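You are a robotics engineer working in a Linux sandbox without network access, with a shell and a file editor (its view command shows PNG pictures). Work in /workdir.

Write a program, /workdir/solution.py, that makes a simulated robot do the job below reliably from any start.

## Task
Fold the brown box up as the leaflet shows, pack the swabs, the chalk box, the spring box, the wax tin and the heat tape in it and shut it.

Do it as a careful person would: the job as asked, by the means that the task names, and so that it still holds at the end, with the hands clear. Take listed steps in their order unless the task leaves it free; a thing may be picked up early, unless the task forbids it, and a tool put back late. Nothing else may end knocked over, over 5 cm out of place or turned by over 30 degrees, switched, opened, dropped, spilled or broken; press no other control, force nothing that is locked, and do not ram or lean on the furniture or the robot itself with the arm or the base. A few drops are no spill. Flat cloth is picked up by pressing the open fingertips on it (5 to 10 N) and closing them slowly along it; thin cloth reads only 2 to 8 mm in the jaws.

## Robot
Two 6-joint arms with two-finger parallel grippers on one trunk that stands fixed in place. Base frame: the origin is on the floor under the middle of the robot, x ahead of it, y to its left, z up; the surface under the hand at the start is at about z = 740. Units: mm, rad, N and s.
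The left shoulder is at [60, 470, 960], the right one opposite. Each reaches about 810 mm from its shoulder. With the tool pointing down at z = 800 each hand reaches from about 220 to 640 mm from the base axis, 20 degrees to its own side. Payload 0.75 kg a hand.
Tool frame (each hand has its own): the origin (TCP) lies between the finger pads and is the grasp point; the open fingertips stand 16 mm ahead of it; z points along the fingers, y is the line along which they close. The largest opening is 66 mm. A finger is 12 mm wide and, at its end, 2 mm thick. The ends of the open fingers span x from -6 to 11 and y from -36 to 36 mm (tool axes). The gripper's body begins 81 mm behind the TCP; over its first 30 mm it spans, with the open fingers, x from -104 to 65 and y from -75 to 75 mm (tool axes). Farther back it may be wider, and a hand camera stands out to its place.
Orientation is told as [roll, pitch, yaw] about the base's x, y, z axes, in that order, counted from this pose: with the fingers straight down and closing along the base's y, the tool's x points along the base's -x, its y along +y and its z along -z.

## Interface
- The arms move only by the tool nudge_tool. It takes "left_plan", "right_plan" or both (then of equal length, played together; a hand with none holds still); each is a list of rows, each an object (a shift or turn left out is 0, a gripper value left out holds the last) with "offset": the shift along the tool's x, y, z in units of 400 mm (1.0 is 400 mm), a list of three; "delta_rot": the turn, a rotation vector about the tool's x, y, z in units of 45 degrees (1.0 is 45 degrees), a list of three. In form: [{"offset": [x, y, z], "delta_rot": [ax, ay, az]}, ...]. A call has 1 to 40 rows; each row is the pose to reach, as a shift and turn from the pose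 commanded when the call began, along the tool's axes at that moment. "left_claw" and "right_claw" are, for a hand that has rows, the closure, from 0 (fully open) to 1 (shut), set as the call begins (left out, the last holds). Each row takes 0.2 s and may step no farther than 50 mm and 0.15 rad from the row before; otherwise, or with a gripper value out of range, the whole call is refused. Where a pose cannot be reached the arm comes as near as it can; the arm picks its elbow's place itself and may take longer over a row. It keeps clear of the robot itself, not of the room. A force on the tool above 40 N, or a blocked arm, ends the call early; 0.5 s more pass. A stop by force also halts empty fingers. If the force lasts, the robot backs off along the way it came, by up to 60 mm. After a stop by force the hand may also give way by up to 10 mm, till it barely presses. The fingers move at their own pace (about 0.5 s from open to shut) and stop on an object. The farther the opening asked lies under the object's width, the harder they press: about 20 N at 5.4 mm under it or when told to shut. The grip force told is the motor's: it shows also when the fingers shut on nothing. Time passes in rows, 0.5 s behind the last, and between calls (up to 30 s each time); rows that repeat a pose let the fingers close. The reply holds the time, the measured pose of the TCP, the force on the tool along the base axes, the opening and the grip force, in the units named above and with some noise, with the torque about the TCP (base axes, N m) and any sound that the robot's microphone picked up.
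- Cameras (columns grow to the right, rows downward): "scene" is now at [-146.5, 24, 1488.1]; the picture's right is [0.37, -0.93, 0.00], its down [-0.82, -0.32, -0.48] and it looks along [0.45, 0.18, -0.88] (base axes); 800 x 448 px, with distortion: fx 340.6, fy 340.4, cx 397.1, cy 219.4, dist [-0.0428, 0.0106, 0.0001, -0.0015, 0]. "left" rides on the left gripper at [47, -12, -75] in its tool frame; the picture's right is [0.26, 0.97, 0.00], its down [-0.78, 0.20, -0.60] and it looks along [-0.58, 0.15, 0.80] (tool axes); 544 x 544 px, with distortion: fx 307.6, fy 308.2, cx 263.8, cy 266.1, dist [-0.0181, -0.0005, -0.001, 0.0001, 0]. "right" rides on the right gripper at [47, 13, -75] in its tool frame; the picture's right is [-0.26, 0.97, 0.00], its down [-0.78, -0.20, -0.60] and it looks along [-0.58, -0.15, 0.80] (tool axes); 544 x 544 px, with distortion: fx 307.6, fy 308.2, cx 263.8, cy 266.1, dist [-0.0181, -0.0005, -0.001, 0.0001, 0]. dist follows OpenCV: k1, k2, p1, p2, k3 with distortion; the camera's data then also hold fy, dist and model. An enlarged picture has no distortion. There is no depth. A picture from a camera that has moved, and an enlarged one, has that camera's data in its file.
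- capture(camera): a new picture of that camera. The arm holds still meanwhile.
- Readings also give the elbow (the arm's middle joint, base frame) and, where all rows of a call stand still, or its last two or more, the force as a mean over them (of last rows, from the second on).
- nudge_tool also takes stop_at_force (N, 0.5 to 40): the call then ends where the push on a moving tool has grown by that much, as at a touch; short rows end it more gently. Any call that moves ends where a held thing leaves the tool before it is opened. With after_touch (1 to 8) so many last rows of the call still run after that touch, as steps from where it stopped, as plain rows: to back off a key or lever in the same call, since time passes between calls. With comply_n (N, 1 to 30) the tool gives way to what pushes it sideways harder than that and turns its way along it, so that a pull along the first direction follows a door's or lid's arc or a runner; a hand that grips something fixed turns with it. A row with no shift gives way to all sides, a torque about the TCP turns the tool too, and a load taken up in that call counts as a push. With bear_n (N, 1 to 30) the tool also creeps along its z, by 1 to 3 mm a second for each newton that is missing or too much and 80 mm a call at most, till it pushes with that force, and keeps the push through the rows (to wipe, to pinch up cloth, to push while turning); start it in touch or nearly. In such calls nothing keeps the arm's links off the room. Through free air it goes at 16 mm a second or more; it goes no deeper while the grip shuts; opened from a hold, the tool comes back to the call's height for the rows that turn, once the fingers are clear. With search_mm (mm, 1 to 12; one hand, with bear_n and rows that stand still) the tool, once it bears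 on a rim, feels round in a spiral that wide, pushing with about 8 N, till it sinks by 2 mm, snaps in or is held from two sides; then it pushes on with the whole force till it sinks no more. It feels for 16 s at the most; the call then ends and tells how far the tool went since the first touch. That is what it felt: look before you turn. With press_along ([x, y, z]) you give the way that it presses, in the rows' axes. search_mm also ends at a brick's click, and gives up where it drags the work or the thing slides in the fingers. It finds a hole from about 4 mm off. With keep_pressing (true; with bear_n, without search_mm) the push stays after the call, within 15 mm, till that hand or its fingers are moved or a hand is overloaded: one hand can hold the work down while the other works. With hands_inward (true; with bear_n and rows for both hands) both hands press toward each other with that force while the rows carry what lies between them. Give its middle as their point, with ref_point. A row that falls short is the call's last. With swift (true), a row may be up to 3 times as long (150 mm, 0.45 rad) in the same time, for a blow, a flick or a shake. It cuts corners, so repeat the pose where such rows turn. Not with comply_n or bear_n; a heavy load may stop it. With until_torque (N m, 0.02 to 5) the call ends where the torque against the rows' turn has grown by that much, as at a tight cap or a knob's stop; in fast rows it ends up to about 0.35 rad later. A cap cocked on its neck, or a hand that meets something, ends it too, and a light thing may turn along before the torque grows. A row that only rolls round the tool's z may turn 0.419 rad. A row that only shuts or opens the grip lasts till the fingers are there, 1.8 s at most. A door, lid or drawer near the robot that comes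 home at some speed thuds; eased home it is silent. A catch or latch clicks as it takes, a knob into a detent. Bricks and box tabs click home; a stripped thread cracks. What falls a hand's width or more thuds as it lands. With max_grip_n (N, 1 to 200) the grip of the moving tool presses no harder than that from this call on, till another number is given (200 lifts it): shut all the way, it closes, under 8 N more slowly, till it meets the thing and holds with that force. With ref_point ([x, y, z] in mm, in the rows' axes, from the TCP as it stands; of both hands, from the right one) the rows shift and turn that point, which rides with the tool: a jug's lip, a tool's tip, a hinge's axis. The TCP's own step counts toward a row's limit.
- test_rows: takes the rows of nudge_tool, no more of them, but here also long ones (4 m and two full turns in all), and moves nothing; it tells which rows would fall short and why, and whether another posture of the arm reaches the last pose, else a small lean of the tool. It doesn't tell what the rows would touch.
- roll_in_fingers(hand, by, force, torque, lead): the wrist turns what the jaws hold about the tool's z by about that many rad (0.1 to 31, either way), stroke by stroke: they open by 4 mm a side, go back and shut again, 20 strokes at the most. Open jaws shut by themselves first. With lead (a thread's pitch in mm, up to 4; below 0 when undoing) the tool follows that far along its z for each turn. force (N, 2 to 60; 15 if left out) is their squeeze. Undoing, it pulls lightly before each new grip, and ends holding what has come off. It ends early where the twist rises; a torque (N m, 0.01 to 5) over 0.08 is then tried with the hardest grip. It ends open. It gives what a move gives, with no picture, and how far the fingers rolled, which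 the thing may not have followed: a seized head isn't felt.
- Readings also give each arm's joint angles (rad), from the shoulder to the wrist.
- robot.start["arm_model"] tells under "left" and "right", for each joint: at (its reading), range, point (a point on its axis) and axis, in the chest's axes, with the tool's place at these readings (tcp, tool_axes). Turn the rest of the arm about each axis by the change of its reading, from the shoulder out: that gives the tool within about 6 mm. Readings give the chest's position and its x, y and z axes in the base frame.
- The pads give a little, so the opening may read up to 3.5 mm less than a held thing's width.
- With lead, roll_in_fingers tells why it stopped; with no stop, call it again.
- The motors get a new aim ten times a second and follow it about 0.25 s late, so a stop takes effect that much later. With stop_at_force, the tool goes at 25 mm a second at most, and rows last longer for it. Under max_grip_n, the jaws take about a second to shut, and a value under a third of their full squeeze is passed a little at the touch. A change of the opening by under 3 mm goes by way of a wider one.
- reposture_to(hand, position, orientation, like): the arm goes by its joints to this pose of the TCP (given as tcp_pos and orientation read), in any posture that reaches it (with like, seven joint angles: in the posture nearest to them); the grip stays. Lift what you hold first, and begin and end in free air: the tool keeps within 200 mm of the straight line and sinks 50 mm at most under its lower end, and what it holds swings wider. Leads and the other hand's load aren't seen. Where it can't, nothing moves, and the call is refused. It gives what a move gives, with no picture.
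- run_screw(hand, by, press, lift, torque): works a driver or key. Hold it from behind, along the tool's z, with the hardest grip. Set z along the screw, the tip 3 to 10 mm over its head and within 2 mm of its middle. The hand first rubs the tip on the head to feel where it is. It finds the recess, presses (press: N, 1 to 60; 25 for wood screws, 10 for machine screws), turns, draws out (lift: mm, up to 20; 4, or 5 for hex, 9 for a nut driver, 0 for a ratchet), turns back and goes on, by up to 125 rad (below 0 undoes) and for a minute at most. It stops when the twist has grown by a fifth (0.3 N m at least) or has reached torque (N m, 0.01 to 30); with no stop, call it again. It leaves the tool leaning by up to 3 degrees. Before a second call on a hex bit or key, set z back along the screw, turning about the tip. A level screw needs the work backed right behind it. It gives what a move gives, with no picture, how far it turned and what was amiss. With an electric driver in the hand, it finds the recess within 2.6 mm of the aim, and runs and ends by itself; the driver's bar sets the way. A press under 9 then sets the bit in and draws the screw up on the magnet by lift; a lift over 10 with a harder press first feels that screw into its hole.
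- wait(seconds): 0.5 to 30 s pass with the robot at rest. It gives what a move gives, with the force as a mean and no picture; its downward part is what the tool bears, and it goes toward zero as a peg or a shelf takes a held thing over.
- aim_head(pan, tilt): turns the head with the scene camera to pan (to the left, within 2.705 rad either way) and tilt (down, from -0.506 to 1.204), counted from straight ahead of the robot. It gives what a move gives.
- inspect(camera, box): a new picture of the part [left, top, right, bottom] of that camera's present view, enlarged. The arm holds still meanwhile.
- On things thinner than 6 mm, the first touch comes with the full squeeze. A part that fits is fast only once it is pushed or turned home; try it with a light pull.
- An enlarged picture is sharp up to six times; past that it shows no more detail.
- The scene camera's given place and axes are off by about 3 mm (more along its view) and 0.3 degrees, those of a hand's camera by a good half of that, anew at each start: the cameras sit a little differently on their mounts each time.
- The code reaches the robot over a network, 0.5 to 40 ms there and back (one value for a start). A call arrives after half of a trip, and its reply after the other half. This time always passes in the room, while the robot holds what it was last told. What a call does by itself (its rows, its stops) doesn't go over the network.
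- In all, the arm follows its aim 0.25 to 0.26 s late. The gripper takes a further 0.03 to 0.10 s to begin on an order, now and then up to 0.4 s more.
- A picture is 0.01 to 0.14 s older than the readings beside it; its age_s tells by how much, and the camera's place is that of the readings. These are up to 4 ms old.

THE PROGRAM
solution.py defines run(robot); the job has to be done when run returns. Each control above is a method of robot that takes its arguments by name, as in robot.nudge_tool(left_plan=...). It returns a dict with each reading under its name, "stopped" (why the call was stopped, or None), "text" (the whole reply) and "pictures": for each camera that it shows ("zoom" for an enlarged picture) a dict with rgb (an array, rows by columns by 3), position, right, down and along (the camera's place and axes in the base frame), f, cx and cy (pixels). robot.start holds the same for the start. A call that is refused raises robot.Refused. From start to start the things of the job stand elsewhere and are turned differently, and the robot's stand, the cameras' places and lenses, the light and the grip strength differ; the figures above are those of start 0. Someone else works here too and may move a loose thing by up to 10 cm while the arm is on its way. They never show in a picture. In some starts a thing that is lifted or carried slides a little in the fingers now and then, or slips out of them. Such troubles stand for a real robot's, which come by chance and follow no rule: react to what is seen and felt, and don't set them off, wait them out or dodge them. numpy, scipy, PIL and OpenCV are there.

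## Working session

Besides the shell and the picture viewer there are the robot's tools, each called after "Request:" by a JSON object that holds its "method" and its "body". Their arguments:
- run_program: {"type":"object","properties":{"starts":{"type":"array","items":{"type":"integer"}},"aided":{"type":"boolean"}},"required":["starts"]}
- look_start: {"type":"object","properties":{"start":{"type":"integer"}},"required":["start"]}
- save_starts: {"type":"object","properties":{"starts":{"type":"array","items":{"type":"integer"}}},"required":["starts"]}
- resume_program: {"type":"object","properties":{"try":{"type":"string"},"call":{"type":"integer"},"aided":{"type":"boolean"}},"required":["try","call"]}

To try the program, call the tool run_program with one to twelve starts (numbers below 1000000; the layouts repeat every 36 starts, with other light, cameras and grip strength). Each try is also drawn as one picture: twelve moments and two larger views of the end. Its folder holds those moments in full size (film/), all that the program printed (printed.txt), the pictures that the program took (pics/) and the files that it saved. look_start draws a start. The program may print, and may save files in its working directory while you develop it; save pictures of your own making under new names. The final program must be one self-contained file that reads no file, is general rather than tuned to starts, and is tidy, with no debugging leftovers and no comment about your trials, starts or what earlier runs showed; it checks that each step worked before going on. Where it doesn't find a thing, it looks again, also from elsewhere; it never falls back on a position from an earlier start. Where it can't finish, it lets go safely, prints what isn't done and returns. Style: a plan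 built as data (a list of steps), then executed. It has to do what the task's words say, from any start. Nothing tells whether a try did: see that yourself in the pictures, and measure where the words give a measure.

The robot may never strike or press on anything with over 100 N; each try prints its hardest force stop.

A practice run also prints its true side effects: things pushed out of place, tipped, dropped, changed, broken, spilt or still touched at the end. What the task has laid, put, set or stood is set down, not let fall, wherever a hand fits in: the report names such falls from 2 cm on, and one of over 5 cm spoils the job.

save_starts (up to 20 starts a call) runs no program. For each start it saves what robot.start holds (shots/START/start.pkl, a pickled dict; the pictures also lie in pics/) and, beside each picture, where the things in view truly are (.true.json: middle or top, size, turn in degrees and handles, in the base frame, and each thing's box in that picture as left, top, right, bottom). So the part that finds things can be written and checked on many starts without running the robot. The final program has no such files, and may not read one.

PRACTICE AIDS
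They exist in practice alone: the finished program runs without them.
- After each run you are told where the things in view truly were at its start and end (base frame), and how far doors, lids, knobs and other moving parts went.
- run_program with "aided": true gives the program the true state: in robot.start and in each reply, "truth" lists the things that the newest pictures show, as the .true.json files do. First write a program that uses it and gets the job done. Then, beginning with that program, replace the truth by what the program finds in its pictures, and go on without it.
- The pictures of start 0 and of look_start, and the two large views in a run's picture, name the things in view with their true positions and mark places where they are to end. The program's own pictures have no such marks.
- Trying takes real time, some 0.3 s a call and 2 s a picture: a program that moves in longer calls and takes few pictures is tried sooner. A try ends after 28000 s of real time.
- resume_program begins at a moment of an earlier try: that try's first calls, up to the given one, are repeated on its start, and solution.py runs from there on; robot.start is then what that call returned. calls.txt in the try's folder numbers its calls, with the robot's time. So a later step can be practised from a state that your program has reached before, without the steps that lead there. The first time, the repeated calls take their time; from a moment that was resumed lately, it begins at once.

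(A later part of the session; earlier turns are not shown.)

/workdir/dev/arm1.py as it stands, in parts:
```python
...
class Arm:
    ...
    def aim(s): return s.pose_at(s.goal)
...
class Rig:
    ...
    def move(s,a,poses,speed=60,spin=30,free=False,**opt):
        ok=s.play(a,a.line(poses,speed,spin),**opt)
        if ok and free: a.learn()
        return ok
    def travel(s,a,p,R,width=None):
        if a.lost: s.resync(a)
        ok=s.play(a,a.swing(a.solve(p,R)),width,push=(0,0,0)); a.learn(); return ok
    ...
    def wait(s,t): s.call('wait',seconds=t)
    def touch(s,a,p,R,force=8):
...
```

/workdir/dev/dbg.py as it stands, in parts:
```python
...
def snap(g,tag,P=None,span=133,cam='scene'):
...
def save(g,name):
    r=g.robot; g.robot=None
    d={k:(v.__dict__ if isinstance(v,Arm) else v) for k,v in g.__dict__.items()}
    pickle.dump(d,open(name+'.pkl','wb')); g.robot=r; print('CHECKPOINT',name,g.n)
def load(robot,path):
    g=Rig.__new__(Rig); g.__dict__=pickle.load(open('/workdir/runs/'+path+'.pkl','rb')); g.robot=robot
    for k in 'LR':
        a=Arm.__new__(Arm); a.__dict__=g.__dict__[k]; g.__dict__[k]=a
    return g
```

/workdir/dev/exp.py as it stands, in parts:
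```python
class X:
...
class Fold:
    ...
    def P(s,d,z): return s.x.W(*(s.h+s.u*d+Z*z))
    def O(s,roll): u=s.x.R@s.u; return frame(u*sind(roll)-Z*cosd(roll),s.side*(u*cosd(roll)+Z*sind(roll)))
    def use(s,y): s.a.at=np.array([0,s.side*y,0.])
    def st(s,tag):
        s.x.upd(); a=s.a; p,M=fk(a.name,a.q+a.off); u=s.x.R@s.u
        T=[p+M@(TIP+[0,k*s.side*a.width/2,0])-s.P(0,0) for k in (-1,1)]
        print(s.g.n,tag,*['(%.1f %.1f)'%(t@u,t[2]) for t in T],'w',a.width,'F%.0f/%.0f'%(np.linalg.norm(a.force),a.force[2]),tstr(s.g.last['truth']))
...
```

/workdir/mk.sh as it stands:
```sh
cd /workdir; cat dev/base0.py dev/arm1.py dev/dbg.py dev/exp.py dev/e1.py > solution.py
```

Request:
{"method": "resume_program", "body": {"try": "039_start23", "call": 71, "aided": true}}

```text
start 23: the program ran to its end; ended at 247 s after 52 calls; force stops 2, the hardest at 45 N; side effects: kit box lid is still touched; picture: runs/041_start23/film.png
truly, at the start (base frame, mm): brown box middle [437.0, -215.0, 741.0], turned -172.0 degrees; swabs middle [480.0, 182.0, 750.0], turned 115.0 degrees; brown box inside top [438.0, -217.0, 743.0], turned -172.0 degrees; chalk box middle [384.0, 276.0, 749.0], turned -116.0 degrees; spring box middle [562.0, 44.0, 750.0], turned -142.0 degrees; wax tin middle [440.0, 73.0, 750.0], turned 112.0 degrees; heat tape middle [288.0, 33.0, 749.0], turned 78.0 degrees; brown box right front ear middle [290.0, -113.0, 741.0], turned to -0.0 degrees (shut 90.0, open 0.0); brown box front wall middle [420.0, -96.0, 741.0], turned to -0.0 degrees (shut 90.0, open 0.0); brown box wall top middle [416.0, -69.0, 741.0], turned to -0.0 degrees (shut 90.0, open 0.0); brown box right side middle [308.0, -234.0, 741.0],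 turned to 0.0 degrees (shut 90.0, open 0.0); brown box inner wall middle [412.0, -42.0, 741.0], turned to 0.0 degrees (shut 90.0, open 0.0); brown box left front ear middle [549.0, -75.0, 741.0], turned to -0.0 degrees (shut 90.0, open 0.0); brown box right back ear middle [326.0, -353.0, 741.0], turned to 0.0 degrees (shut 90.0, open 0.0); brown box back wall middle [455.0, -335.0, 741.0], turned to -0.0 degrees (shut 90.0, open 0.0); brown box left side middle [567.0, -196.0, 741.0], turned to 0.0 degrees (shut 90.0, open 0.0)
truly, at the end (base frame, mm): brown box middle [427.0, -199.0, 742.0], turned -179.0 degrees; swabs middle [480.0, 182.0, 750.0], turned 115.0 degrees; brown box inside top [427.0, -201.0, 743.0], turned -179.0 degrees; chalk box middle [384.0, 276.0, 749.0], turned -116.0 degrees; spring box middle [562.0, 44.0, 750.0], turned -142.0 degrees; wax tin middle [440.0, 73.0, 750.0], turned 112.0 degrees; heat tape middle [288.0, 33.0, 749.0], turned 78.0 degrees; brown box right lid wing middle [324.0, -439.0, 760.0], turned to 79.6 degrees (shut 90.0, open 0.0); brown box lid middle [430.0, -435.0, 741.0], turned to 0.2 degrees (shut 90.0, open 0.0); brown box right back ear middle [298.0, -320.0, 745.0], turned to 0.4 degrees (shut 90.0, open 0.0); brown box lid flap middle [430.0, -546.0, 742.0], turned to 1.2 degrees (shut 90.0, open 0.0); brown box back wall middle [428.0, -320.0, 742.0], turned to -0.3 degrees (shut 90.0, open 0.0); brown box left lid wing middle [535.0, -437.0, 760.0], turned to 79.6 degrees (shut 90.0, open 0.0); brown box left back ear middle [539.0, -318.0, 765.0], turned to -2.0 degrees (shut 90.0, open 0.0); brown box right side middle [297.0, -200.0, 745.0], turned to 7.7 degrees (shut 90.0, open 0.0); brown box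 inner wall middle [426.0, -24.0, 742.0], turned to -0.1 degrees (shut 90.0, open 0.0)
truly, parts that move: brown box right front ear turns from 90 (shut) to 0 (open) degrees: -0 at the start, -0 to 0.5 on the way, 0.4 at the end; brown box front wall turns from 90 (shut) to 0 (open) degrees: -0 at the start, -0 to 0.8 on the way, 0.4 at the end; brown box wall top turns from 90 (shut) to 0 (open) degrees: -0 at the start, -0.1 to -0 on the way, -0.1 at the end; brown box right side turns from 90 (shut) to 0 (open) degrees: 0 at the start, 0 to 26.1 on the way, 7.7 at the end; brown box inner wall turns from 90 (shut) to 0 (open) degrees: 0 at the start, -0.1 to 0 on the way, -0.1 at the end; brown box left front ear turns from 90 (shut) to 0 (open) degrees: -0 at the start, -17.2 to 0.2 on the way, -1.8 at the end; brown box right back ear turns from 90 (shut) to 0 (open) degrees: 0 at the start, 0 to 0.8 on the way, 0.4 at the end; brown box back wall turns from 90 (shut) to 0 (open) degrees: -0 at the start, -0.4 to 0.3 on the way, -0.3 at the end
F=-1.4 LW=77.3 
85 load r=25.0 (-19.7 17.8) (-18.3 19.3) w 2.0 F18/18 B413,-200,741,0 t0 LS=138.3 LF=-4.1 LW=77.3 
86 flat (-31.1 5.3) (-17.1 16.0) w 17.6 F20/20 B412,-201,741,0 t0 LS=143.7 LF=-14.8 LW=77.3 
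87 held (-29.7 4.8) (-15.4 15.7) w 17.9 F22/22 B411,-201,741,0 t0 LS=142.4 LF=-17.2 LW=77.3 
88 180.6 flat B411,-201,741,0 t0 LS=142.4 LF=-17.2 LW=77.3 
89 rel (-19.1 68.7) (30.8 69.2) w 49.9 F14/1 B399,-203,741,0 t0 LS=82.6 LF=-1.8 LW=77.3 
CHECKPOINT a 89
95 land (-11.9 3.8) (53.5 1.3) w 65.5 F24/24 B400,-203,741,0 t0 RW=76.8 LS=82.6 
96 close (-12.8 3.6) (46.0 1.5) w 58.9 F27/25 B398,-203,741,0 t0 RW=76.8 LS=82.5 
97 roll (-13.7 3.6) (40.9 21.0) w 57.3 F30/28 B398,-203,741,0 t0 RS=26.1 RW=76.8 LS=82.5 
!! 99 stopped in row 1 (right hand): the force on the tool passed its limit at 44 N (the reading []
99 back (-12.5 4.7) (45.2 23.7) w 60.8 F2/2 B398,-203,741,0 t0 RS=8.3 RW=76.8 LS=82.5 
100 close (-7.9 8.3) (32.2 6.7) w 40.2 F9/-3 B400,-203,742,0 t0 RS=4.6 RW=76.8 LS=82.4 
101 roll (-14.1 12.5) (15.9 39.3) w 40.2 F12/3 B399,-204,741,1 t0 RS=7.1 RW=76.8 LS=82.4 
104 rel (-14.3 23.9) (51.6 23.0) w 65.9 F12/-6 B399,-204,741,1 t0 RS=7.1 RW=76.8 LS=82.4 
CHECKPOINT b 104
CHECKPOINT c 104
109 rolled (-14.5 15.1) (-13.1 16.6) w 2.0 F6/6 B412,-201,742,1 t0 LW=136.3 RW=76.8 LS=82.4 RS=7.1 
110 load r=16.4 (-16.0 11.9) (-14.7 13.4) w 2.0 F13/13 B412,-200,742,1 t0 LW=138.7 RW=76.8 LS=82.4 RS=7.1 
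111 flat (-20.0 3.3) (-2.2 7.7) w 18.3 F18/18 B405,-199,742,0 t0 LW=121.3 RW=76.7 LS=82.3 RS=7.3 
112 held (-19.9 3.4) (-2.1 7.7) w 18.3 F16/16 B405,-199,742,0 t0 LW=119.3 RW=76.7 LS=82.3 RS=7.3 
113 227.2 flat B405,-199,742,0 t0 LW=119.3 LB=-1.8 RW=76.7 LS=82.3 
114 rel (-8.6 61.8) (41.6 62.5) w 50.3 F12/0 B392,-198,742,-2 t0 LW=79.8 LB=-1.8 RW=76.7 LS=82.2 
118 rolled (-16.4 16.1) (-15.1 17.6) w 2.0 F10/4 B417,-199,744,0 t1 RW=136.7 LW=79.7 LB=-1.9 RS=7.5 LS=82.2 
119 load r=16.3 (-16.8 11.9) (-15.4 13.4) w 2.0 F12/12 B418,-200,742,0 t0 RW=138.7 LW=79.7 LB=-1.9 RS=7.5 LS=82.2 
120 flat (-21.9 2.7) (-3.9 5.7) w 18.3 F30/30 B419,-199,742,0 t0 RW=112.3 LW=79.7 LB=-1.9 RS=7.5 LS=82.2 
121 held (-21.9 2.8) (-3.8 5.8) w 18.3 F30/29 B419,-199,742,0 t0 RW=111.1 LW=79.7 LB=-1.9 RS=7.5 LS=82.2 
122 245.7 flat B419,-199,742,0 t0 RW=111.1 LW=79.7 LB=-1.9 RS=7.5 LS=82.2 
!! 123 stopped in row 2 (right hand): the force on the tool passed its limit at 45 N (the reading []
123 rel (-19.9 3.5) (17.8 9.7) w 38.2 F2/1 B427,-199,742,1 t0 RW=79.6 LW=79.6 LB=-2.0 RS=7.7 
CHECKPOINT d 123
```

View /workdir/runs/041_start23/snaps0.jpg

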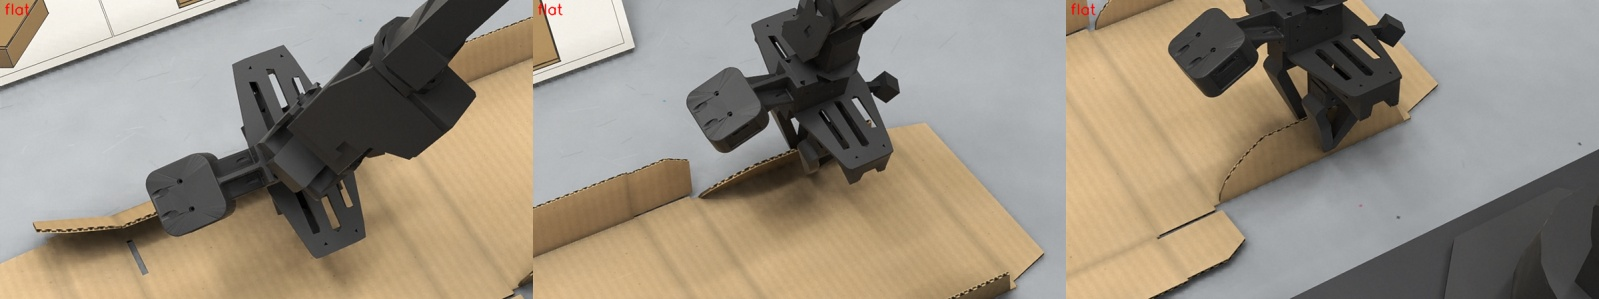

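```bash
cd /workdir; head -6 runs/041_start23/printed.txt | cut -c1-120
```

```text
drag B414,-261,741,10 t0 LS=25.5 RW=76.8 LW=77.3 
81 fork (-10.0 14.8) (40.0 0.6) w 51.9 F13/12 B413,-261,741,10 t0 LS=24.5 LW=77.3 
82 close (16.7 13.8) (32.4 9.3) w 16.4 F19/17 B404,-264,741,10 t0 LS=35.8 LW=77.3 
83 rise (5.1 32.2) (7.1 31.9) w 2.0 F20/-4 B406,-262,744,10 t1 LS=76.3 LW=77.3 
84 rolled (-19.2 19.2) (-17.8 20.7) w 2.0 F7/7 B413,-200,741,0 t0 LS=135.9 LF=-1.4 LW=77.3 
85 load r=25.0 (-19.7 17.8) (-18.3 19.3) w 2.0 F18/18 B413,-200,741,0 t0 LS=138.3 LF=-4.1 LW=77.3 
```

```bash
cd /workdir; cat >> dev/exp.py <<'E'
def flatten(f,hold):
    g,a,L,x=f.g,f.a,f.L,f.x; u=x.R@f.u
    f.use(-33); g.move(a,[(f.P(-37,25),f.O(30))],width=66,free=True); g.touch(a,f.P(-37,4),f.O(30),18); f.st('pin'); p=a.aim[0]
    for w,ph in ((54,38),(42,45),(30,45),(24,35),(21,22),(21,10)):
        f.use(-w/2); g.move(a,[(p,f.O(ph))],width=w); f.st('w')
    g.wait(hold); f.st('held'); snap(g,'flat',f.P(0,10))
    g.move(a,[(p+Z*15,f.O(10))],push=(0,0,0))
    f.use(0); g.move(a,[(f.P(-15,L-5),f.O(10)),(f.P(-5,L+20),f.O(0))],width=60,spin=40); f.st('rel')
E
cat > dev/e1.py <<'E'
def run(robot):
    g=load(robot,'039_start23/pLS'); L,R=g.L,g.R; R.lost=L.lost=True
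    x=X(g); p,O=R.aim; g.move(R,[(p+Z*60,O)])
    for n,f in (('LW',Fold(x,R,(103,-250),(1,0),39,-1)),('RW',Fold(x,R,(-103,-250),(-1,0),39,1))):
        f.use(0); g.travel(R,f.P(-10,80),f.O(30),66); flatten(f,3)
    save(g,'d')
E
sh mk.sh; python3 dev/dry.py 23
```

```text
dry ok
```

Request:
{"method": "resume_program", "body": {"try": "039_start23", "call": 71, "aided": true}}

```text
start 23: the program ran to its end; ended at 199 s after 33 calls; force stops 0; side effects: none; picture: runs/042_start23/film.png
truly, at the start (base frame, mm): brown box middle [437.0, -215.0, 741.0], turned -172.0 degrees; swabs middle [480.0, 182.0, 750.0], turned 115.0 degrees; brown box inside top [438.0, -217.0, 743.0], turned -172.0 degrees; chalk box middle [384.0, 276.0, 749.0], turned -116.0 degrees; spring box middle [562.0, 44.0, 750.0], turned -142.0 degrees; wax tin middle [440.0, 73.0, 750.0], turned 112.0 degrees; heat tape middle [288.0, 33.0, 749.0], turned 78.0 degrees; brown box right front ear middle [290.0, -113.0, 741.0], turned to -0.0 degrees (shut 90.0, open 0.0); brown box front wall middle [420.0, -96.0, 741.0], turned to -0.0 degrees (shut 90.0, open 0.0); brown box wall top middle [416.0, -69.0, 741.0], turned to -0.0 degrees (shut 90.0, open 0.0); brown box right side middle [308.0, -234.0, 741.0], turned to 0.0 degrees (shut 90.0, open 0.0); brown box inner wall middle [412.0, -42.0, 741.0], turned to 0.0 degrees (shut 90.0, open 0.0); brown box left front ear middle [549.0, -75.0, 741.0], turned to -0.0 degrees (shut 90.0, open 0.0); brown box right back ear middle [326.0, -353.0, 741.0], turned to 0.0 degrees (shut 90.0, open 0.0); brown box back wall middle [455.0, -335.0, 741.0], turned to -0.0 degrees (shut 90.0, open 0.0); brown box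 left side middle [567.0, -196.0, 741.0], turned to 0.0 degrees (shut 90.0, open 0.0)
truly, at the end (base frame, mm): brown box middle [442.0, -203.0, 741.0], turned -174.0 degrees; swabs middle [480.0, 182.0, 750.0], turned 115.0 degrees; brown box inside top [443.0, -205.0, 743.0], turned -174.0 degrees; chalk box middle [384.0, 276.0, 749.0], turned -116.0 degrees; spring box middle [562.0, 44.0, 750.0], turned -142.0 degrees; wax tin middle [440.0, 73.0, 750.0], turned 112.0 degrees; heat tape middle [288.0, 33.0, 749.0], turned 78.0 degrees; brown box right lid wing middle [361.0, -452.0, 760.0], turned to 77.8 degrees (shut 90.0, open 0.0); brown box lid middle [466.0, -438.0, 741.0], turned to -0.0 degrees (shut 90.0, open 0.0); brown box right back ear middle [325.0, -336.0, 742.0], turned to 0.6 degrees (shut 90.0, open 0.0); brown box lid flap middle [477.0, -549.0, 742.0], turned to 0.7 degrees (shut 90.0, open 0.0); brown box back wall middle [455.0, -324.0, 741.0], turned to 0.0 degrees (shut 90.0, open 0.0); brown box left lid wing middle [566.0, -432.0, 760.0], turned to 96.5 degrees (shut 90.0, open 0.0); brown box right side middle [312.0, -217.0, 742.0], turned to 0.3 degrees (shut 90.0, open 0.0); brown box left back ear middle [582.0, -310.0, 752.0], turned to 0.1 degrees (shut 90.0, open 0.0); brown box inner wall middle [425.0, -29.0, 742.0], turned to -0.0 degrees (shut 90.0, open 0.0)
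truly, parts that move: brown box right front ear turns from 90 (shut) to 0 (open) degrees: -0 at the start, -0 to -0 on the way, -0 at the end; brown box front wall turns from 90 (shut) to 0 (open) degrees: -0 at the start, -0 to 0.8 on the way, 0.8 at the end; brown box wall top turns from 90 (shut) to 0 (open) degrees: -0 at the start, -0 to -0 on the way, -0 at the end; brown box right side turns from 90 (shut) to 0 (open) degrees: 0 at the start, 0 to 0.4 on the way, 0.3 at the end; brown box inner wall turns from 90 (shut) to 0 (open) degrees: 0 at the start, 0 to 0 on the way, -0 at the end; brown box left front ear turns from 90 (shut) to 0 (open) degrees: -0 at the start, -0 to 0.2 on the way, 0.2 at the end; brown box right back ear turns from 90 (shut) to 0 (open) degrees: 0 at the start, 0 to 0.7 on the way, 0.6 at the end; brown box back wall turns from 90 (shut) to 0 (open) degrees: -0 at the start, -0.1 to 0.1 on the way, 0 at the end
78 pin (-47.5 3.4) (8.4 36.0) w 64.7 F19/19 B444,-210,742,9 t0 LW=80.0 RW=76.9 LS=25.6 
79 w (-38.2 4.2) (3.9 33.8) w 51.5 F18/14 B445,-207,742,7 t0 LW=91.9 RW=76.8 LS=25.6 
80 w (-37.6 4.1) (-9.3 32.1) w 39.8 F22/19 B443,-207,742,7 t0 LW=112.3 RW=76.8 LS=25.6 
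81 w (-36.3 3.9) (-16.1 24.0) w 28.5 F21/19 B442,-207,742,7 t0 LW=125.9 RW=76.8 LS=25.6 
82 w (-31.6 3.6) (-12.9 17.0) w 23.0 F18/18 B440,-207,742,6 t0 LW=134.1 RW=76.8 LS=25.6 
83 w (-34.0 3.3) (-14.5 11.2) w 21.1 F20/20 B440,-207,742,6 t0 LW=151.0 RW=76.8 LS=25.6 
84 w (-36.3 2.7) (-14.4 6.5) w 22.2 F24/22 B440,-207,742,6 t0 LW=164.4 RW=76.8 LS=25.6 
85 held (-36.1 2.7) (-14.6 6.4) w 21.8 F24/22 B440,-207,742,6 t0 LW=164.8 RW=76.8 LS=25.6 
86 170.9 flat B440,-207,742,6 t0 LW=164.8 RW=76.8 LS=25.6 
88 rel (-25.6 49.0) (34.0 47.9) w 59.7 F13/1 B435,-205,742,4 t0 LW=96.6 RW=76.8 LS=25.6 
94 pin (-30.1 2.9) (25.5 35.4) w 64.4 F20/19 B436,-205,742,4 t0 RW=76.8 LW=96.6 
95 w (-26.6 2.8) (14.2 35.0) w 51.9 F25/23 B435,-205,742,4 t0 RW=76.8 LW=96.5 
96 w (-22.4 2.8) (4.8 31.2) w 39.4 F28/23 B436,-205,742,4 t0 RW=95.4 LW=96.5 LS=25.6 
97 w (-22.7 2.8) (-3.6 22.9) w 27.7 F26/21 B436,-205,742,4 t0 RW=114.6 LW=96.5 LS=25.6 
98 w (-22.7 2.7) (-5.8 15.4) w 21.1 F22/22 B436,-205,742,4 t0 RW=118.7 LW=96.5 LS=25.6 
99 w (-21.2 2.8) (-3.4 10.6) w 19.5 F23/23 B438,-205,742,4 t0 RW=113.9 LW=96.5 LS=25.6 
100 w (-21.4 2.6) (-0.8 6.8) w 21.1 F28/28 B438,-205,742,4 t0 RW=103.6 LW=96.5 
101 held (-21.5 2.4) (-0.8 6.6) w 21.1 F28/28 B438,-205,742,4 t0 RW=103.3 LW=96.5 
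102 195.4 flat B438,-205,742,4 t0 RW=103.3 LW=96.5 
104 rel (-22.8 59.2) (37.3 59.2) w 60.1 F11/-4 B442,-203,741,6 t0 RW=77.8 LW=96.5 
CHECKPOINT d 104
```

```bash
cd /workdir; cat dev/showlog.py; python3 dev/showlog.py 042_start23/d R 72 95
```

```text
import sys; sys.path.insert(0,'/workdir/dev')
from base0 import *
g=pickle.load(open('/workdir/runs/'+sys.argv[1]+'.pkl','rb')); k='LR'.index(sys.argv[2]); h=('left','right')[k]
pq=None
for n,t,A in g['log']:
    q,goal,qc,d,F,w=A[k][:6]
    if int(sys.argv[3])<=n<=int(sys.argv[4]):
        print(n,t,'dq',np.degrees(q-pq)[[0,1,2,4]].round(1),'q-goal',np.degrees(q-goal)[[0,1,2,4]],'q-qc',np.degrees(q-qc)[[0,1,2,4]],'dir',d[[0,1,2,4]].round(0),'e',(fk(h,q)[0]-fk(h,goal)[0]).round(1),'z %.1f'%fk(h,q)[0][2])
    pq=q
72 148.5 dq [-0.  -5.3 -4.2  8.4] q-goal [-0.2  -0.65 -0.03  0.19] q-qc [ 0.05  1.87  0.65 -0.03] dir [-1. -1. -1.  1.] e [ 2.6 -3.   6.7] z 843.1
73 149.3 dq [ 0.1  0.8  0.6 -0.4] q-goal [-0.12  0.11  0.57 -0.22] q-qc [ 0.13  2.63  1.25 -0.44] dir [-1. -1. -1.  1.] e [-0.8 -2.6 -4.2] z 832.2
74 152.0 dq [-27.3 -32.4  66.8 -63.9] q-goal [-0.    0.17  0.14  0.2 ] q-qc [ 0.25  1.92 -0.33  0.51] dir [-1. -1.  1. -1.] e [-2.  -0.7 -2.7] z 833.9
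75 153.7 dq [ 0.1  6.6  0.4 -5.5] q-goal [-0.05  1.31  0.35  0.24] q-qc [-0.16  0.32  0.19  0.63] dir [ 1.  1.  0. -1.] e [ -7.   -0.4 -13.4] z 784.7
76 155.2 dq [ 0.2  1.6 -0.1 -2.8] q-goal [ 0.06  0.37  0.32 -0.26] q-qc [-0.09 -0.61  0.65  0.22] dir [ 1.  1. -1. -1.] e [-2.7  0.1 -4.4] z 776.7
77 156.7 dq [ 0.   0.5 -0.6 -0.5] q-goal [ 0.08 -0.2  -0.21  0.11] q-qc [-0.07 -1.04  0.23  0.47] dir [ 1.  1. -1. -1.] e [1.8 0.6 2.6] z 776.7
78 157.4 dq [ 0.   0.1 -0.  -0.2] q-goal [ 0.17  0.03  0.18 -0.65] q-qc [ 0.22 -1.31 -1.02 -1.31] dir [ 0.  0. -0. -0.] e [ 0.2 -0.1 -0.3] z 776.3
79 159.0 dq [  1.2  -0.6   5.1 -10.2] q-goal [-0.29  0.24 -0.54  0.49] q-qc [-0.24 -1.14 -1.77 -0.4 ] dir [ 0. -0.  0. -0.] e [ 1.9 -1.6 -0.3] z 774.9
80 160.9 dq [ -2.    0.7   7.5 -17.7] q-goal [ 0.14  0.04 -0.31  0.54] q-qc [ 0.19 -1.39 -1.58 -0.67] dir [-0.  0.  0. -0.] e [ 0.8  0.3 -0.2] z 773.8
81 162.2 dq [-0.1  0.5  0.8 -1.4] q-goal [ 0.18  0.1  -0.32  0.37] q-qc [ 0.22 -1.34 -1.59 -0.89] dir [-0.  0.  0. -0.] e [ 1.2  0.5 -0.2] z 769.7
82 163.7 dq [ 0.8 -1.2 -4.9 15.2] q-goal [-0.09  0.    0.21 -0.54] q-qc [-0.04 -1.4  -1.04 -1.53] dir [ 0. -0. -0.  0.] e [-0.4  0.6 -0.1] z 766.7
83 165.9 dq [  0.5   1.2 -10.   22.8] q-goal [ 0.12 -0.26  0.64 -0.44] q-qc [ 0.17 -1.59 -0.55 -1.12] dir [-0.  0. -0.  0.] e [-2.4  0.7 -0.2] z 764.3
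84 167.4 dq [  0.1   4.1 -11.3  19.4] q-goal [-0.03 -0.37  0.91 -0.33] q-qc [ 0.02 -1.62 -0.19 -0.64] dir [ 0.  0. -0.  0.] e [-4.   0.3 -0.7] z 761.6
85 170.9 dq [-0.   0.  -0.1  0.1] q-goal [-0.03 -0.32  0.82 -0.19] q-qc [ 0.02 -1.58 -0.27 -0.5 ] dir [ 0.  0. -0.  0.] e [-4.   0.3 -0.8] z 761.5
87 172.4 dq [ 0.1 -0.8 -0.6  2.2] q-goal [0.02 0.8  0.23 0.04] q-qc [0.07 1.43 0.27 0.08] dir [ 0. -0. -0.  0.] e [-4.4 -0.1 -7.8] z 769.4
88 174.3 dq [  0.6   4.  -17.   22.9] q-goal [ 0.14  0.96  0.48 -0.4 ] q-qc [-0.01  0.22  1.06 -0.65] dir [ 1.  1. -1.  1.] e [ -4.1   0.5 -10.6] z 804.5
89 176.4 dq [ -0.6 -15.4  28.1  16.5] q-goal [-0.07 -0.26  0.44  0.04] q-qc [ 0.17  1.44  0.   -0.46] dir [-1. -1.  1.  1.] e [-2.4 -0.9  0.5] z 831.6
90 178.2 dq [ 0.   6.2  1.  -5.8] q-goal [-0.05  1.    0.38  0.2 ] q-qc [0.19 0.11 0.11 0.13] dir [-1.  1.  1. -1.] e [-6.2 -0.8 -5.6] z 787.2
91 179.7 dq [-0.   2.2 -0.1 -2.2] q-goal [-0.07  0.81  0.27  0.39] q-qc [0.17 0.33 0.23 0.4 ] dir [-1.  1.  1. -1.] e [-5.7 -0.8 -4. ] z 771.9
92 181.2 dq [-0.   0.1 -0.  -0.5] q-goal [-0.09 -0.1   0.29  0.9 ] q-qc [ 0.16 -0.26  0.44  1.07] dir [-1.  1. -0. -1.] e [-4.4 -0.8  1.6] z 770.6
93 182.5 dq [-0. -0. -0. -0.] q-goal [-0.09 -0.55  0.31  1.27] q-qc [ 0.16 -0.71  0.57  1.43] dir [-1.  1. -1. -1.] e [-4.2 -0.8  4.6] z 770.6
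94 183.2 dq [-0.1 -0.5  0.8 -0.9] q-goal [-0.02  0.11 -0.17  0.36] q-qc [ 0.03 -0.42 -0.59  1.  ] dir [-0.  0. -0. -0.] e [-0.3 -0.2  0.3] z 770.5
95 184.5 dq [ 0.   5.8 -7.4  9.6] q-goal [-0.1  -0.34  0.99 -0.31] q-qc [-0.05 -0.78  0.68  0.62] dir [ 0.  0. -0.  0.] e [-4.7 -0.6 -0.1] z 768.6
```

```bash
cd /workdir; ls; ls runs | tail -5; cat mk.sh; cat dev/base0.py; cat dev/arm1.py
```

```text
dev
mk.sh
pics
runs
shots
solution.py
start0
038_start23
039_start23
040_start23
041_start23
042_start23
cd /workdir; cat dev/base0.py dev/arm1.py dev/dbg.py dev/exp.py dev/e1.py > solution.py
import numpy as np, pickle, cv2, time
from scipy.spatial.transform import Rotation as Rot
np.set_printoptions(precision=2, suppress=True, linewidth=200)
R0=np.diag([-1.,1,-1])
def rpy2R(o): return Rot.from_euler('xyz',o).as_matrix()@R0
def R2rpy(R): return Rot.from_matrix(R@R0).as_euler('xyz')
def rv(v): return Rot.from_rotvec(v).as_matrix()
def Rx(d): return rv([np.radians(d),0,0])
def Ry(d): return rv([0,np.radians(d),0])
def Rz(d): return rv([0,0,np.radians(d)])
def logR(R): return Rot.from_matrix(R).as_rotvec()
def unit(v): v=np.array(v,float); return v/np.linalg.norm(v)
SH={'left':np.array([60,470,960.]),'right':np.array([60,-470,960.])}
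SG={'left':-1,'right':1}
UP=np.array([60.,0,300]); LF=300.; LT=199.7
LO=np.array([-3.054,-1.815,0.035,-3.054,-1.8326,-3.054]); HI=np.array([3.054,1.2217,3.1067,3.054,2.199,3.054])
def q6(q7): return np.array(q7)[[0,1,3,4,5,6]]
def q7(q): return [float(v) for v in (q[0],q[1],0,q[2],q[3],q[4],q[5])]
def _rz(a): c,s=np.cos(a),np.sin(a); return np.array([[c,-s,0],[s,c,0],[0,0,1]])
def _ry(a): c,s=np.cos(a),np.sin(a); return np.array([[c,0,s],[0,1,0],[-s,0,c]])
def chain(hand,q):
    s=SG[hand]; p=SH[hand].copy(); P=[];A=[];RR=[]
    R=_rz(s*q[0]); P.append(p);A.append(s*R[:,2]);RR.append(R)
    R=R@_ry(q[1]); P.append(p);A.append(R[:,1]);RR.append(R)
    p=p+R@UP
    R=R@_ry(q[2]); P.append(p);A.append(R[:,1]);RR.append(R)
    p=p+R[:,2]*LF
    R=R@_rz(s*q[3]); P.append(p);A.append(s*R[:,2]);RR.append(R)
    R=R@_ry(q[4]); P.append(p);A.append(R[:,1]);RR.append(R)
    R=R@_rz(s*q[5]); P.append(p);A.append(s*R[:,2]);RR.append(R)
    return p+R[:,2]*LT,R,np.array(P),np.array(A),RR
def fk(hand,q): return chain(hand,q)[:2]
def jac(hand,q):
    p,R,P,A,_=chain(hand,q)
    return np.vstack([np.cross(A,p-P).T,A.T])
def ik_all(hand,p,R):
    s=SG[hand]; w=p-R[:,2]*LT-SH[hand]
    a=np.arctan2(w[1],w[0]); r=np.hypot(w[0],w[1]); d=np.linalg.norm(w); L1=np.linalg.norm(UP)
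    if d>L1+LF-0.5: return []
    b=np.arctan2(r,w[2])-np.arccos((L1*L1+d*d-LF*LF)/(2*L1*d))
    e=np.pi-np.arccos((L1*L1+LF*LF-d*d)/(2*L1*LF)); o=np.arctan2(UP[0],UP[2])
    M=(_rz(a)@_ry(b+e)).T@R
    out=[]
    for f in (1,-1):
        q=np.array([s*a,b-o,e+o,s*np.arctan2(f*M[1,2],f*M[0,2]),f*np.arccos(np.clip(M[2,2],-1,1)),s*np.arctan2(f*M[2,1],-f*M[2,0])])
        if np.all(q>=LO) and np.all(q<=HI): out.append(q)
    return out
def camR(c): return np.array([c['right'],c['down'],c['along']]).T
def project(c,P):
    v=(np.asarray(P,float)-c['position'])@camR(c)
    x=v[...,0]/v[...,2]; y=v[...,1]/v[...,2]
    if c.get('dist') is not None:
        k1,k2,p1,p2,k3=c['dist']; r=x*x+y*y; g=1+k1*r+k2*r*r+k3*r**3
        x,y=x*g+2*p1*x*y+p2*(r+2*x*x),y*g+p1*(r+2*y*y)+2*p2*x*y
    return np.stack([c['f']*x+c['cx'],c.get('fy',c['f'])*y+c['cy']],-1)
HALF=[(0,196.7),(41,196.7),(43,199.7),(75,199.7),(77,196.7),(101,196.7),(104,144.6),(108,144.6),(108,100),(106.5,96),(110,93.7),(110,152.5),(143,152.5),(153,133),(153,93.7),(154.7,93.7),
 (154.7,-93.7),(153,-93.7),(153,-129),(143,-149),(110,-149),(110,-93.7),(106.5,-96),(106.5,-145),(103,-145),(103,-151),(110,-153),(120,-160),(130,-171.5),(136,-181.5),(142,-195),(142,-305.5),(103,-321),(103,-327.5),(97.5,-327.5),(86,-367),(0,-367)]
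OUT=np.array(HALF+[(-x,y) for x,y in HALF[-2:0:-1]],float)
MASS=[(1,(20.7,0,226.5),0.79),(2,(0,0,105.7),0.32),(3,(0,0,-48.7),0.41),(4,(0,0,46.7),0.115),(5,(-20,0,110),0.6)]
def gtorque(hand,q):
    p,R,P,A,RR=chain(hand,q); t=np.zeros(6)
    for k,c,m in MASS:
        x=P[k]+RR[k]@np.array(c,float)
        t[:k+1]+=(np.cross(x-P[:k+1],[0,0,-9.81e-3*m])*A[:k+1]).sum(1)
    return t
TIP=np.array([2.5,0,15.3]); GIVE=np.radians([0.9,0.22,0.25,0.5,0.6,1.1]); Z=np.array([0,0,1.])
SAG=np.radians([0,0.175,0.14,0.6,0.7,0.5]); FR0=np.radians([0.1,0.25,0.22,0.2,0.26,0.25]); FRG=np.radians([0,0.09,0.1,0,0,0])
def frame(z,y):
    z=unit(z); x=unit(np.cross(y,z)); return np.array([x,np.cross(z,x),z]).T
def sind(d): return np.sin(np.radians(d))
def cosd(d): return np.cos(np.radians(d))
class Arm:
    lost=False
    def __init__(s,name,r):
        s.name=name; s.push=np.zeros(3); s.at=np.zeros(3); s.off=np.zeros(6); s.dir=np.zeros(6); s.bias=np.zeros((2,6)); s.read(r); s.cmd=s.tcp; s.goal=s.q.copy(); s.qc=s.q.copy(); s.run=np.zeros(6)
    def read(s,r):
        s.tcp=(np.array(r[s.name+'_tcp_pos']),rpy2R(r[s.name+'_orientation'])); q=q6(r[s.name+'_joint angles'])
        p,R=fk(s.name,q); W=np.r_[8,8,8,1500,1500,1500.]; s.res=np.r_[s.tcp[0]-p,logR(s.tcp[1]@R.T)]
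        q=q+np.linalg.lstsq(np.vstack([jac(s.name,q)*W[:,None],np.eye(6)*1500]),np.r_[s.res*W,np.zeros(6)],rcond=None)[0]
        s.q=q; s.force=np.array(r[s.name+'_force']); s.torque=np.array(r[s.name+'_torque']); s.width=r[s.name+'_width']
    def pose_at(s,q):
        p,R=fk(s.name,q+s.off); return p+R@(TIP+s.at),R
    @property
    def pose(s): return s.pose_at(s.q)
    @property
    def aim(s): return s.pose_at(s.goal)
    def solve(s,p,R,near=None):
        c=ik_all(s.name,np.asarray(p)-R@(TIP+s.at),R)
        if not c: raise ValueError(f'{s.name} cannot reach {p} {R[:,2]} {R[:,1]}')
        if near is None: return c[0]-s.off
        return min(c,key=lambda q:np.abs(q-s.off-near).sum())-s.off
    def step(s,p,R,last):
        W=np.r_[1,1,1,60,60,60.]; D=np.diag([.3,.3,.3,100,.1,.1]); q=last
        for _ in range(4):
            t,M=s.pose_at(q); J=jac(s.name,q+s.off); J[:3]+=np.cross(J[3:].T,M@(TIP+s.at)).T; J*=W[:,None]
            D[3,3]=150*np.exp(-(q[4]/.3)**2)+.1
            q=q+np.linalg.solve(J.T@J+D,J.T@(np.r_[p-t,logR(R@M.T)]*W)-D@(q-last))
        if np.linalg.norm(s.pose_at(q)[0]-p)>1 or (q<LO).any() or (q>HI).any() or q[2]<.3: raise ValueError(f'{s.name} cannot reach {p} {R[:,2]} {R[:,1]} {q}')
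        return q
    def line(s,poses,speed,spin):
        out=[s.goal];T=[0];p0,Ra=s.aim
        for p,R in poses:
            p=np.asarray(p,float);w=logR(Ra.T@R);d=np.linalg.norm(p-p0);an=np.degrees(np.linalg.norm(w));n=int(1+max(d/6,an/2))
            for k in range(1,n+1):
                q=s.step(p0+(p-p0)*k/n,Ra@rv(w*k/n),out[-1]); dq=np.abs(q-out[-1]).max()
                out.append(q); T.append(T[-1]+max(d/n/speed,an/n/spin,dq/0.8,1e-4))
            p0,Ra=p,R
        return s.eased(np.array(out),np.array(T))
    @staticmethod
    def eased(Q,T):
        n=int(np.ceil(T[-1]/0.2+2.6)); k=np.arange(n)
        v=np.minimum(1,np.minimum((k+1)/2,((n-k)/4.2)**1.5)); t=np.cumsum(v)/v.sum()*T[-1]
        return list(np.array([np.interp(t,T,c) for c in Q.T]).T)
    def swing(s,q):
        ps=[fk(s.name,s.goal+(q-s.goal)*t) for t in np.linspace(0,1,11)]
        T=10*max(max(np.linalg.norm(b[0]-a[0])/200,np.linalg.norm(logR(a[1].T@b[1]))/0.65) for a,b in zip(ps,ps[1:]))
        return s.eased(np.array([s.goal,q]),np.array([0,max(T,np.abs(q-s.goal).max()/0.8,1e-3)]))
    def command(s,q,push):
        d=q-s.goal; s.run=np.where(d*s.run<0,d,s.run+d)
        s.dir=np.clip(s.dir+d/np.radians(0.06),-1,1); s.goal=q
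        if max(np.linalg.norm(push),np.linalg.norm(s.push))>14: s.dir*=0
        g=gtorque(s.name,q); w=(1+s.dir)/2
        r=fk(s.name,q)[1]@(TIP+s.at)
        k=1
        s.qc=q-SAG*g+k*s.dir*(FR0+FRG*abs(g))+w*s.bias[1]+(1-w)*s.bias[0]+GIVE*(jac(s.name,q).T@np.r_[push,np.cross(r,push)])/1000
        return s.qc
    def learn(s):
        e=s.goal-s.q
        for j in range(6):
            if abs(s.run[j])>0.015 and abs(e[j])<0.02: s.bias[int(s.run[j]>0),j]+=0.4*e[j]
class Rig:
    def __init__(s,robot):
        s.robot=robot; s.L=Arm('left',robot.start); s.R=Arm('right',robot.start); s.n=0; s.last=robot.start; s.log=[]
    def call(s,name,**k):
        r=getattr(s.robot,name)(**k); s.n+=1
        if 'time_s' in r and 'left_tcp_pos' in r:
            s.L.read(r); s.R.read(r); s.last={a:b for a,b in r.items() if a!='pictures'}
            s.log.append((s.n,r['time_s'],[(a.q,a.goal,a.qc,a.dir.copy(),a.force,a.width,a.torque,a.run.copy()) for a in (s.L,s.R)]))
            ex=[l for l in r['text'].split('\n') if 'sound' in l or 'heard' in l or 'short' in l or 'click' in l]
            if r['stopped'] or ex: print('!!',s.n,str(r['stopped'])[:90],str(ex)[:400])
        return r
    def resync(s,a):
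        q=a.goal; p,R=fk(a.name,q); a.lost=False
        s.call('reposture_to',hand=a.name,position=p.tolist(),orientation=R2rpy(R).tolist(),like=q7(q))
        a.cmd=(p,R); a.goal=q; a.qc=q; a.dir=np.zeros(6); a.push=np.zeros(3)
    def play(s,a,path,width=None,push=None,**opt):
        push=a.push if push is None else np.asarray(push,float); poses=[]
        for i,q in enumerate(path):
            q0=a.qc; qc=a.command(q,a.push+(push-a.push)*min(1,(i+1)/min(3,len(path))))
            (p0,Ra),(p1,Rb)=fk(a.name,q0),fk(a.name,qc)
            n=int(1+max(np.linalg.norm(p1-p0)/47,np.linalg.norm(logR(Ra.T@Rb))/0.143))
            poses+=[fk(a.name,q0+(qc-q0)*k/n) for k in range(1,n+1)]
        while poses:
            p0,Ra=a.cmd; rows=[]
            while poses and len(rows)<40 and np.linalg.norm(logR(Ra.T@poses[0][1]))<2.9:
                a.cmd=p,R=poses.pop(0)
                rows.append({'offset':(Ra.T@(p-p0)/400).tolist(),'delta_rot':(logR(Ra.T@R)/(np.pi/4)).tolist()})
            k={a.name+'_plan':rows}
            if width is not None: k[a.name+'_claw']=float(np.clip(1-width/66,0,1)); width=None
            r=s.call('nudge_tool',**k,**opt)
            if r['stopped'] or 'out of reach' in r['text']:
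                for b in (s.L,s.R): b.cmd=b.tcp; b.goal=b.q.copy(); b.qc=b.q.copy(); b.dir*=0; b.push=np.zeros(3); b.lost=True
                return False
        a.push=push
        return True
    def move(s,a,poses,speed=60,spin=30,free=False,**opt):
        ok=s.play(a,a.line(poses,speed,spin),**opt)
        if ok and free: a.learn()
        return ok
    def travel(s,a,p,R,width=None):
        if a.lost: s.resync(a)
        ok=s.play(a,a.swing(a.solve(p,R)),width,push=(0,0,0)); a.learn(); return ok
    def jaws(s,a,width,**opt): return s.play(a,[a.goal]*2,width,**opt)
    def wait(s,t): s.call('wait',seconds=t)
    def touch(s,a,p,R,force=8):
        p=np.asarray(p,float)
        s.move(a,[(p+Z*4,R)],40,free=True)
        for k in range(1,4):
            s.move(a,[(p-Z*3*k,R)],15)
            if a.pose[0][2]-a.aim[0][2]>1.8: break
        t=a.pose[0]; a.goal=a.step(t,R,a.goal); s.play(a,[a.goal],push=-Z*force)
        if a.force[2]<force-3: s.play(a,[a.goal],push=a.push-Z*min(10,force-a.force[2]))
        return t[2]-p[2]
```

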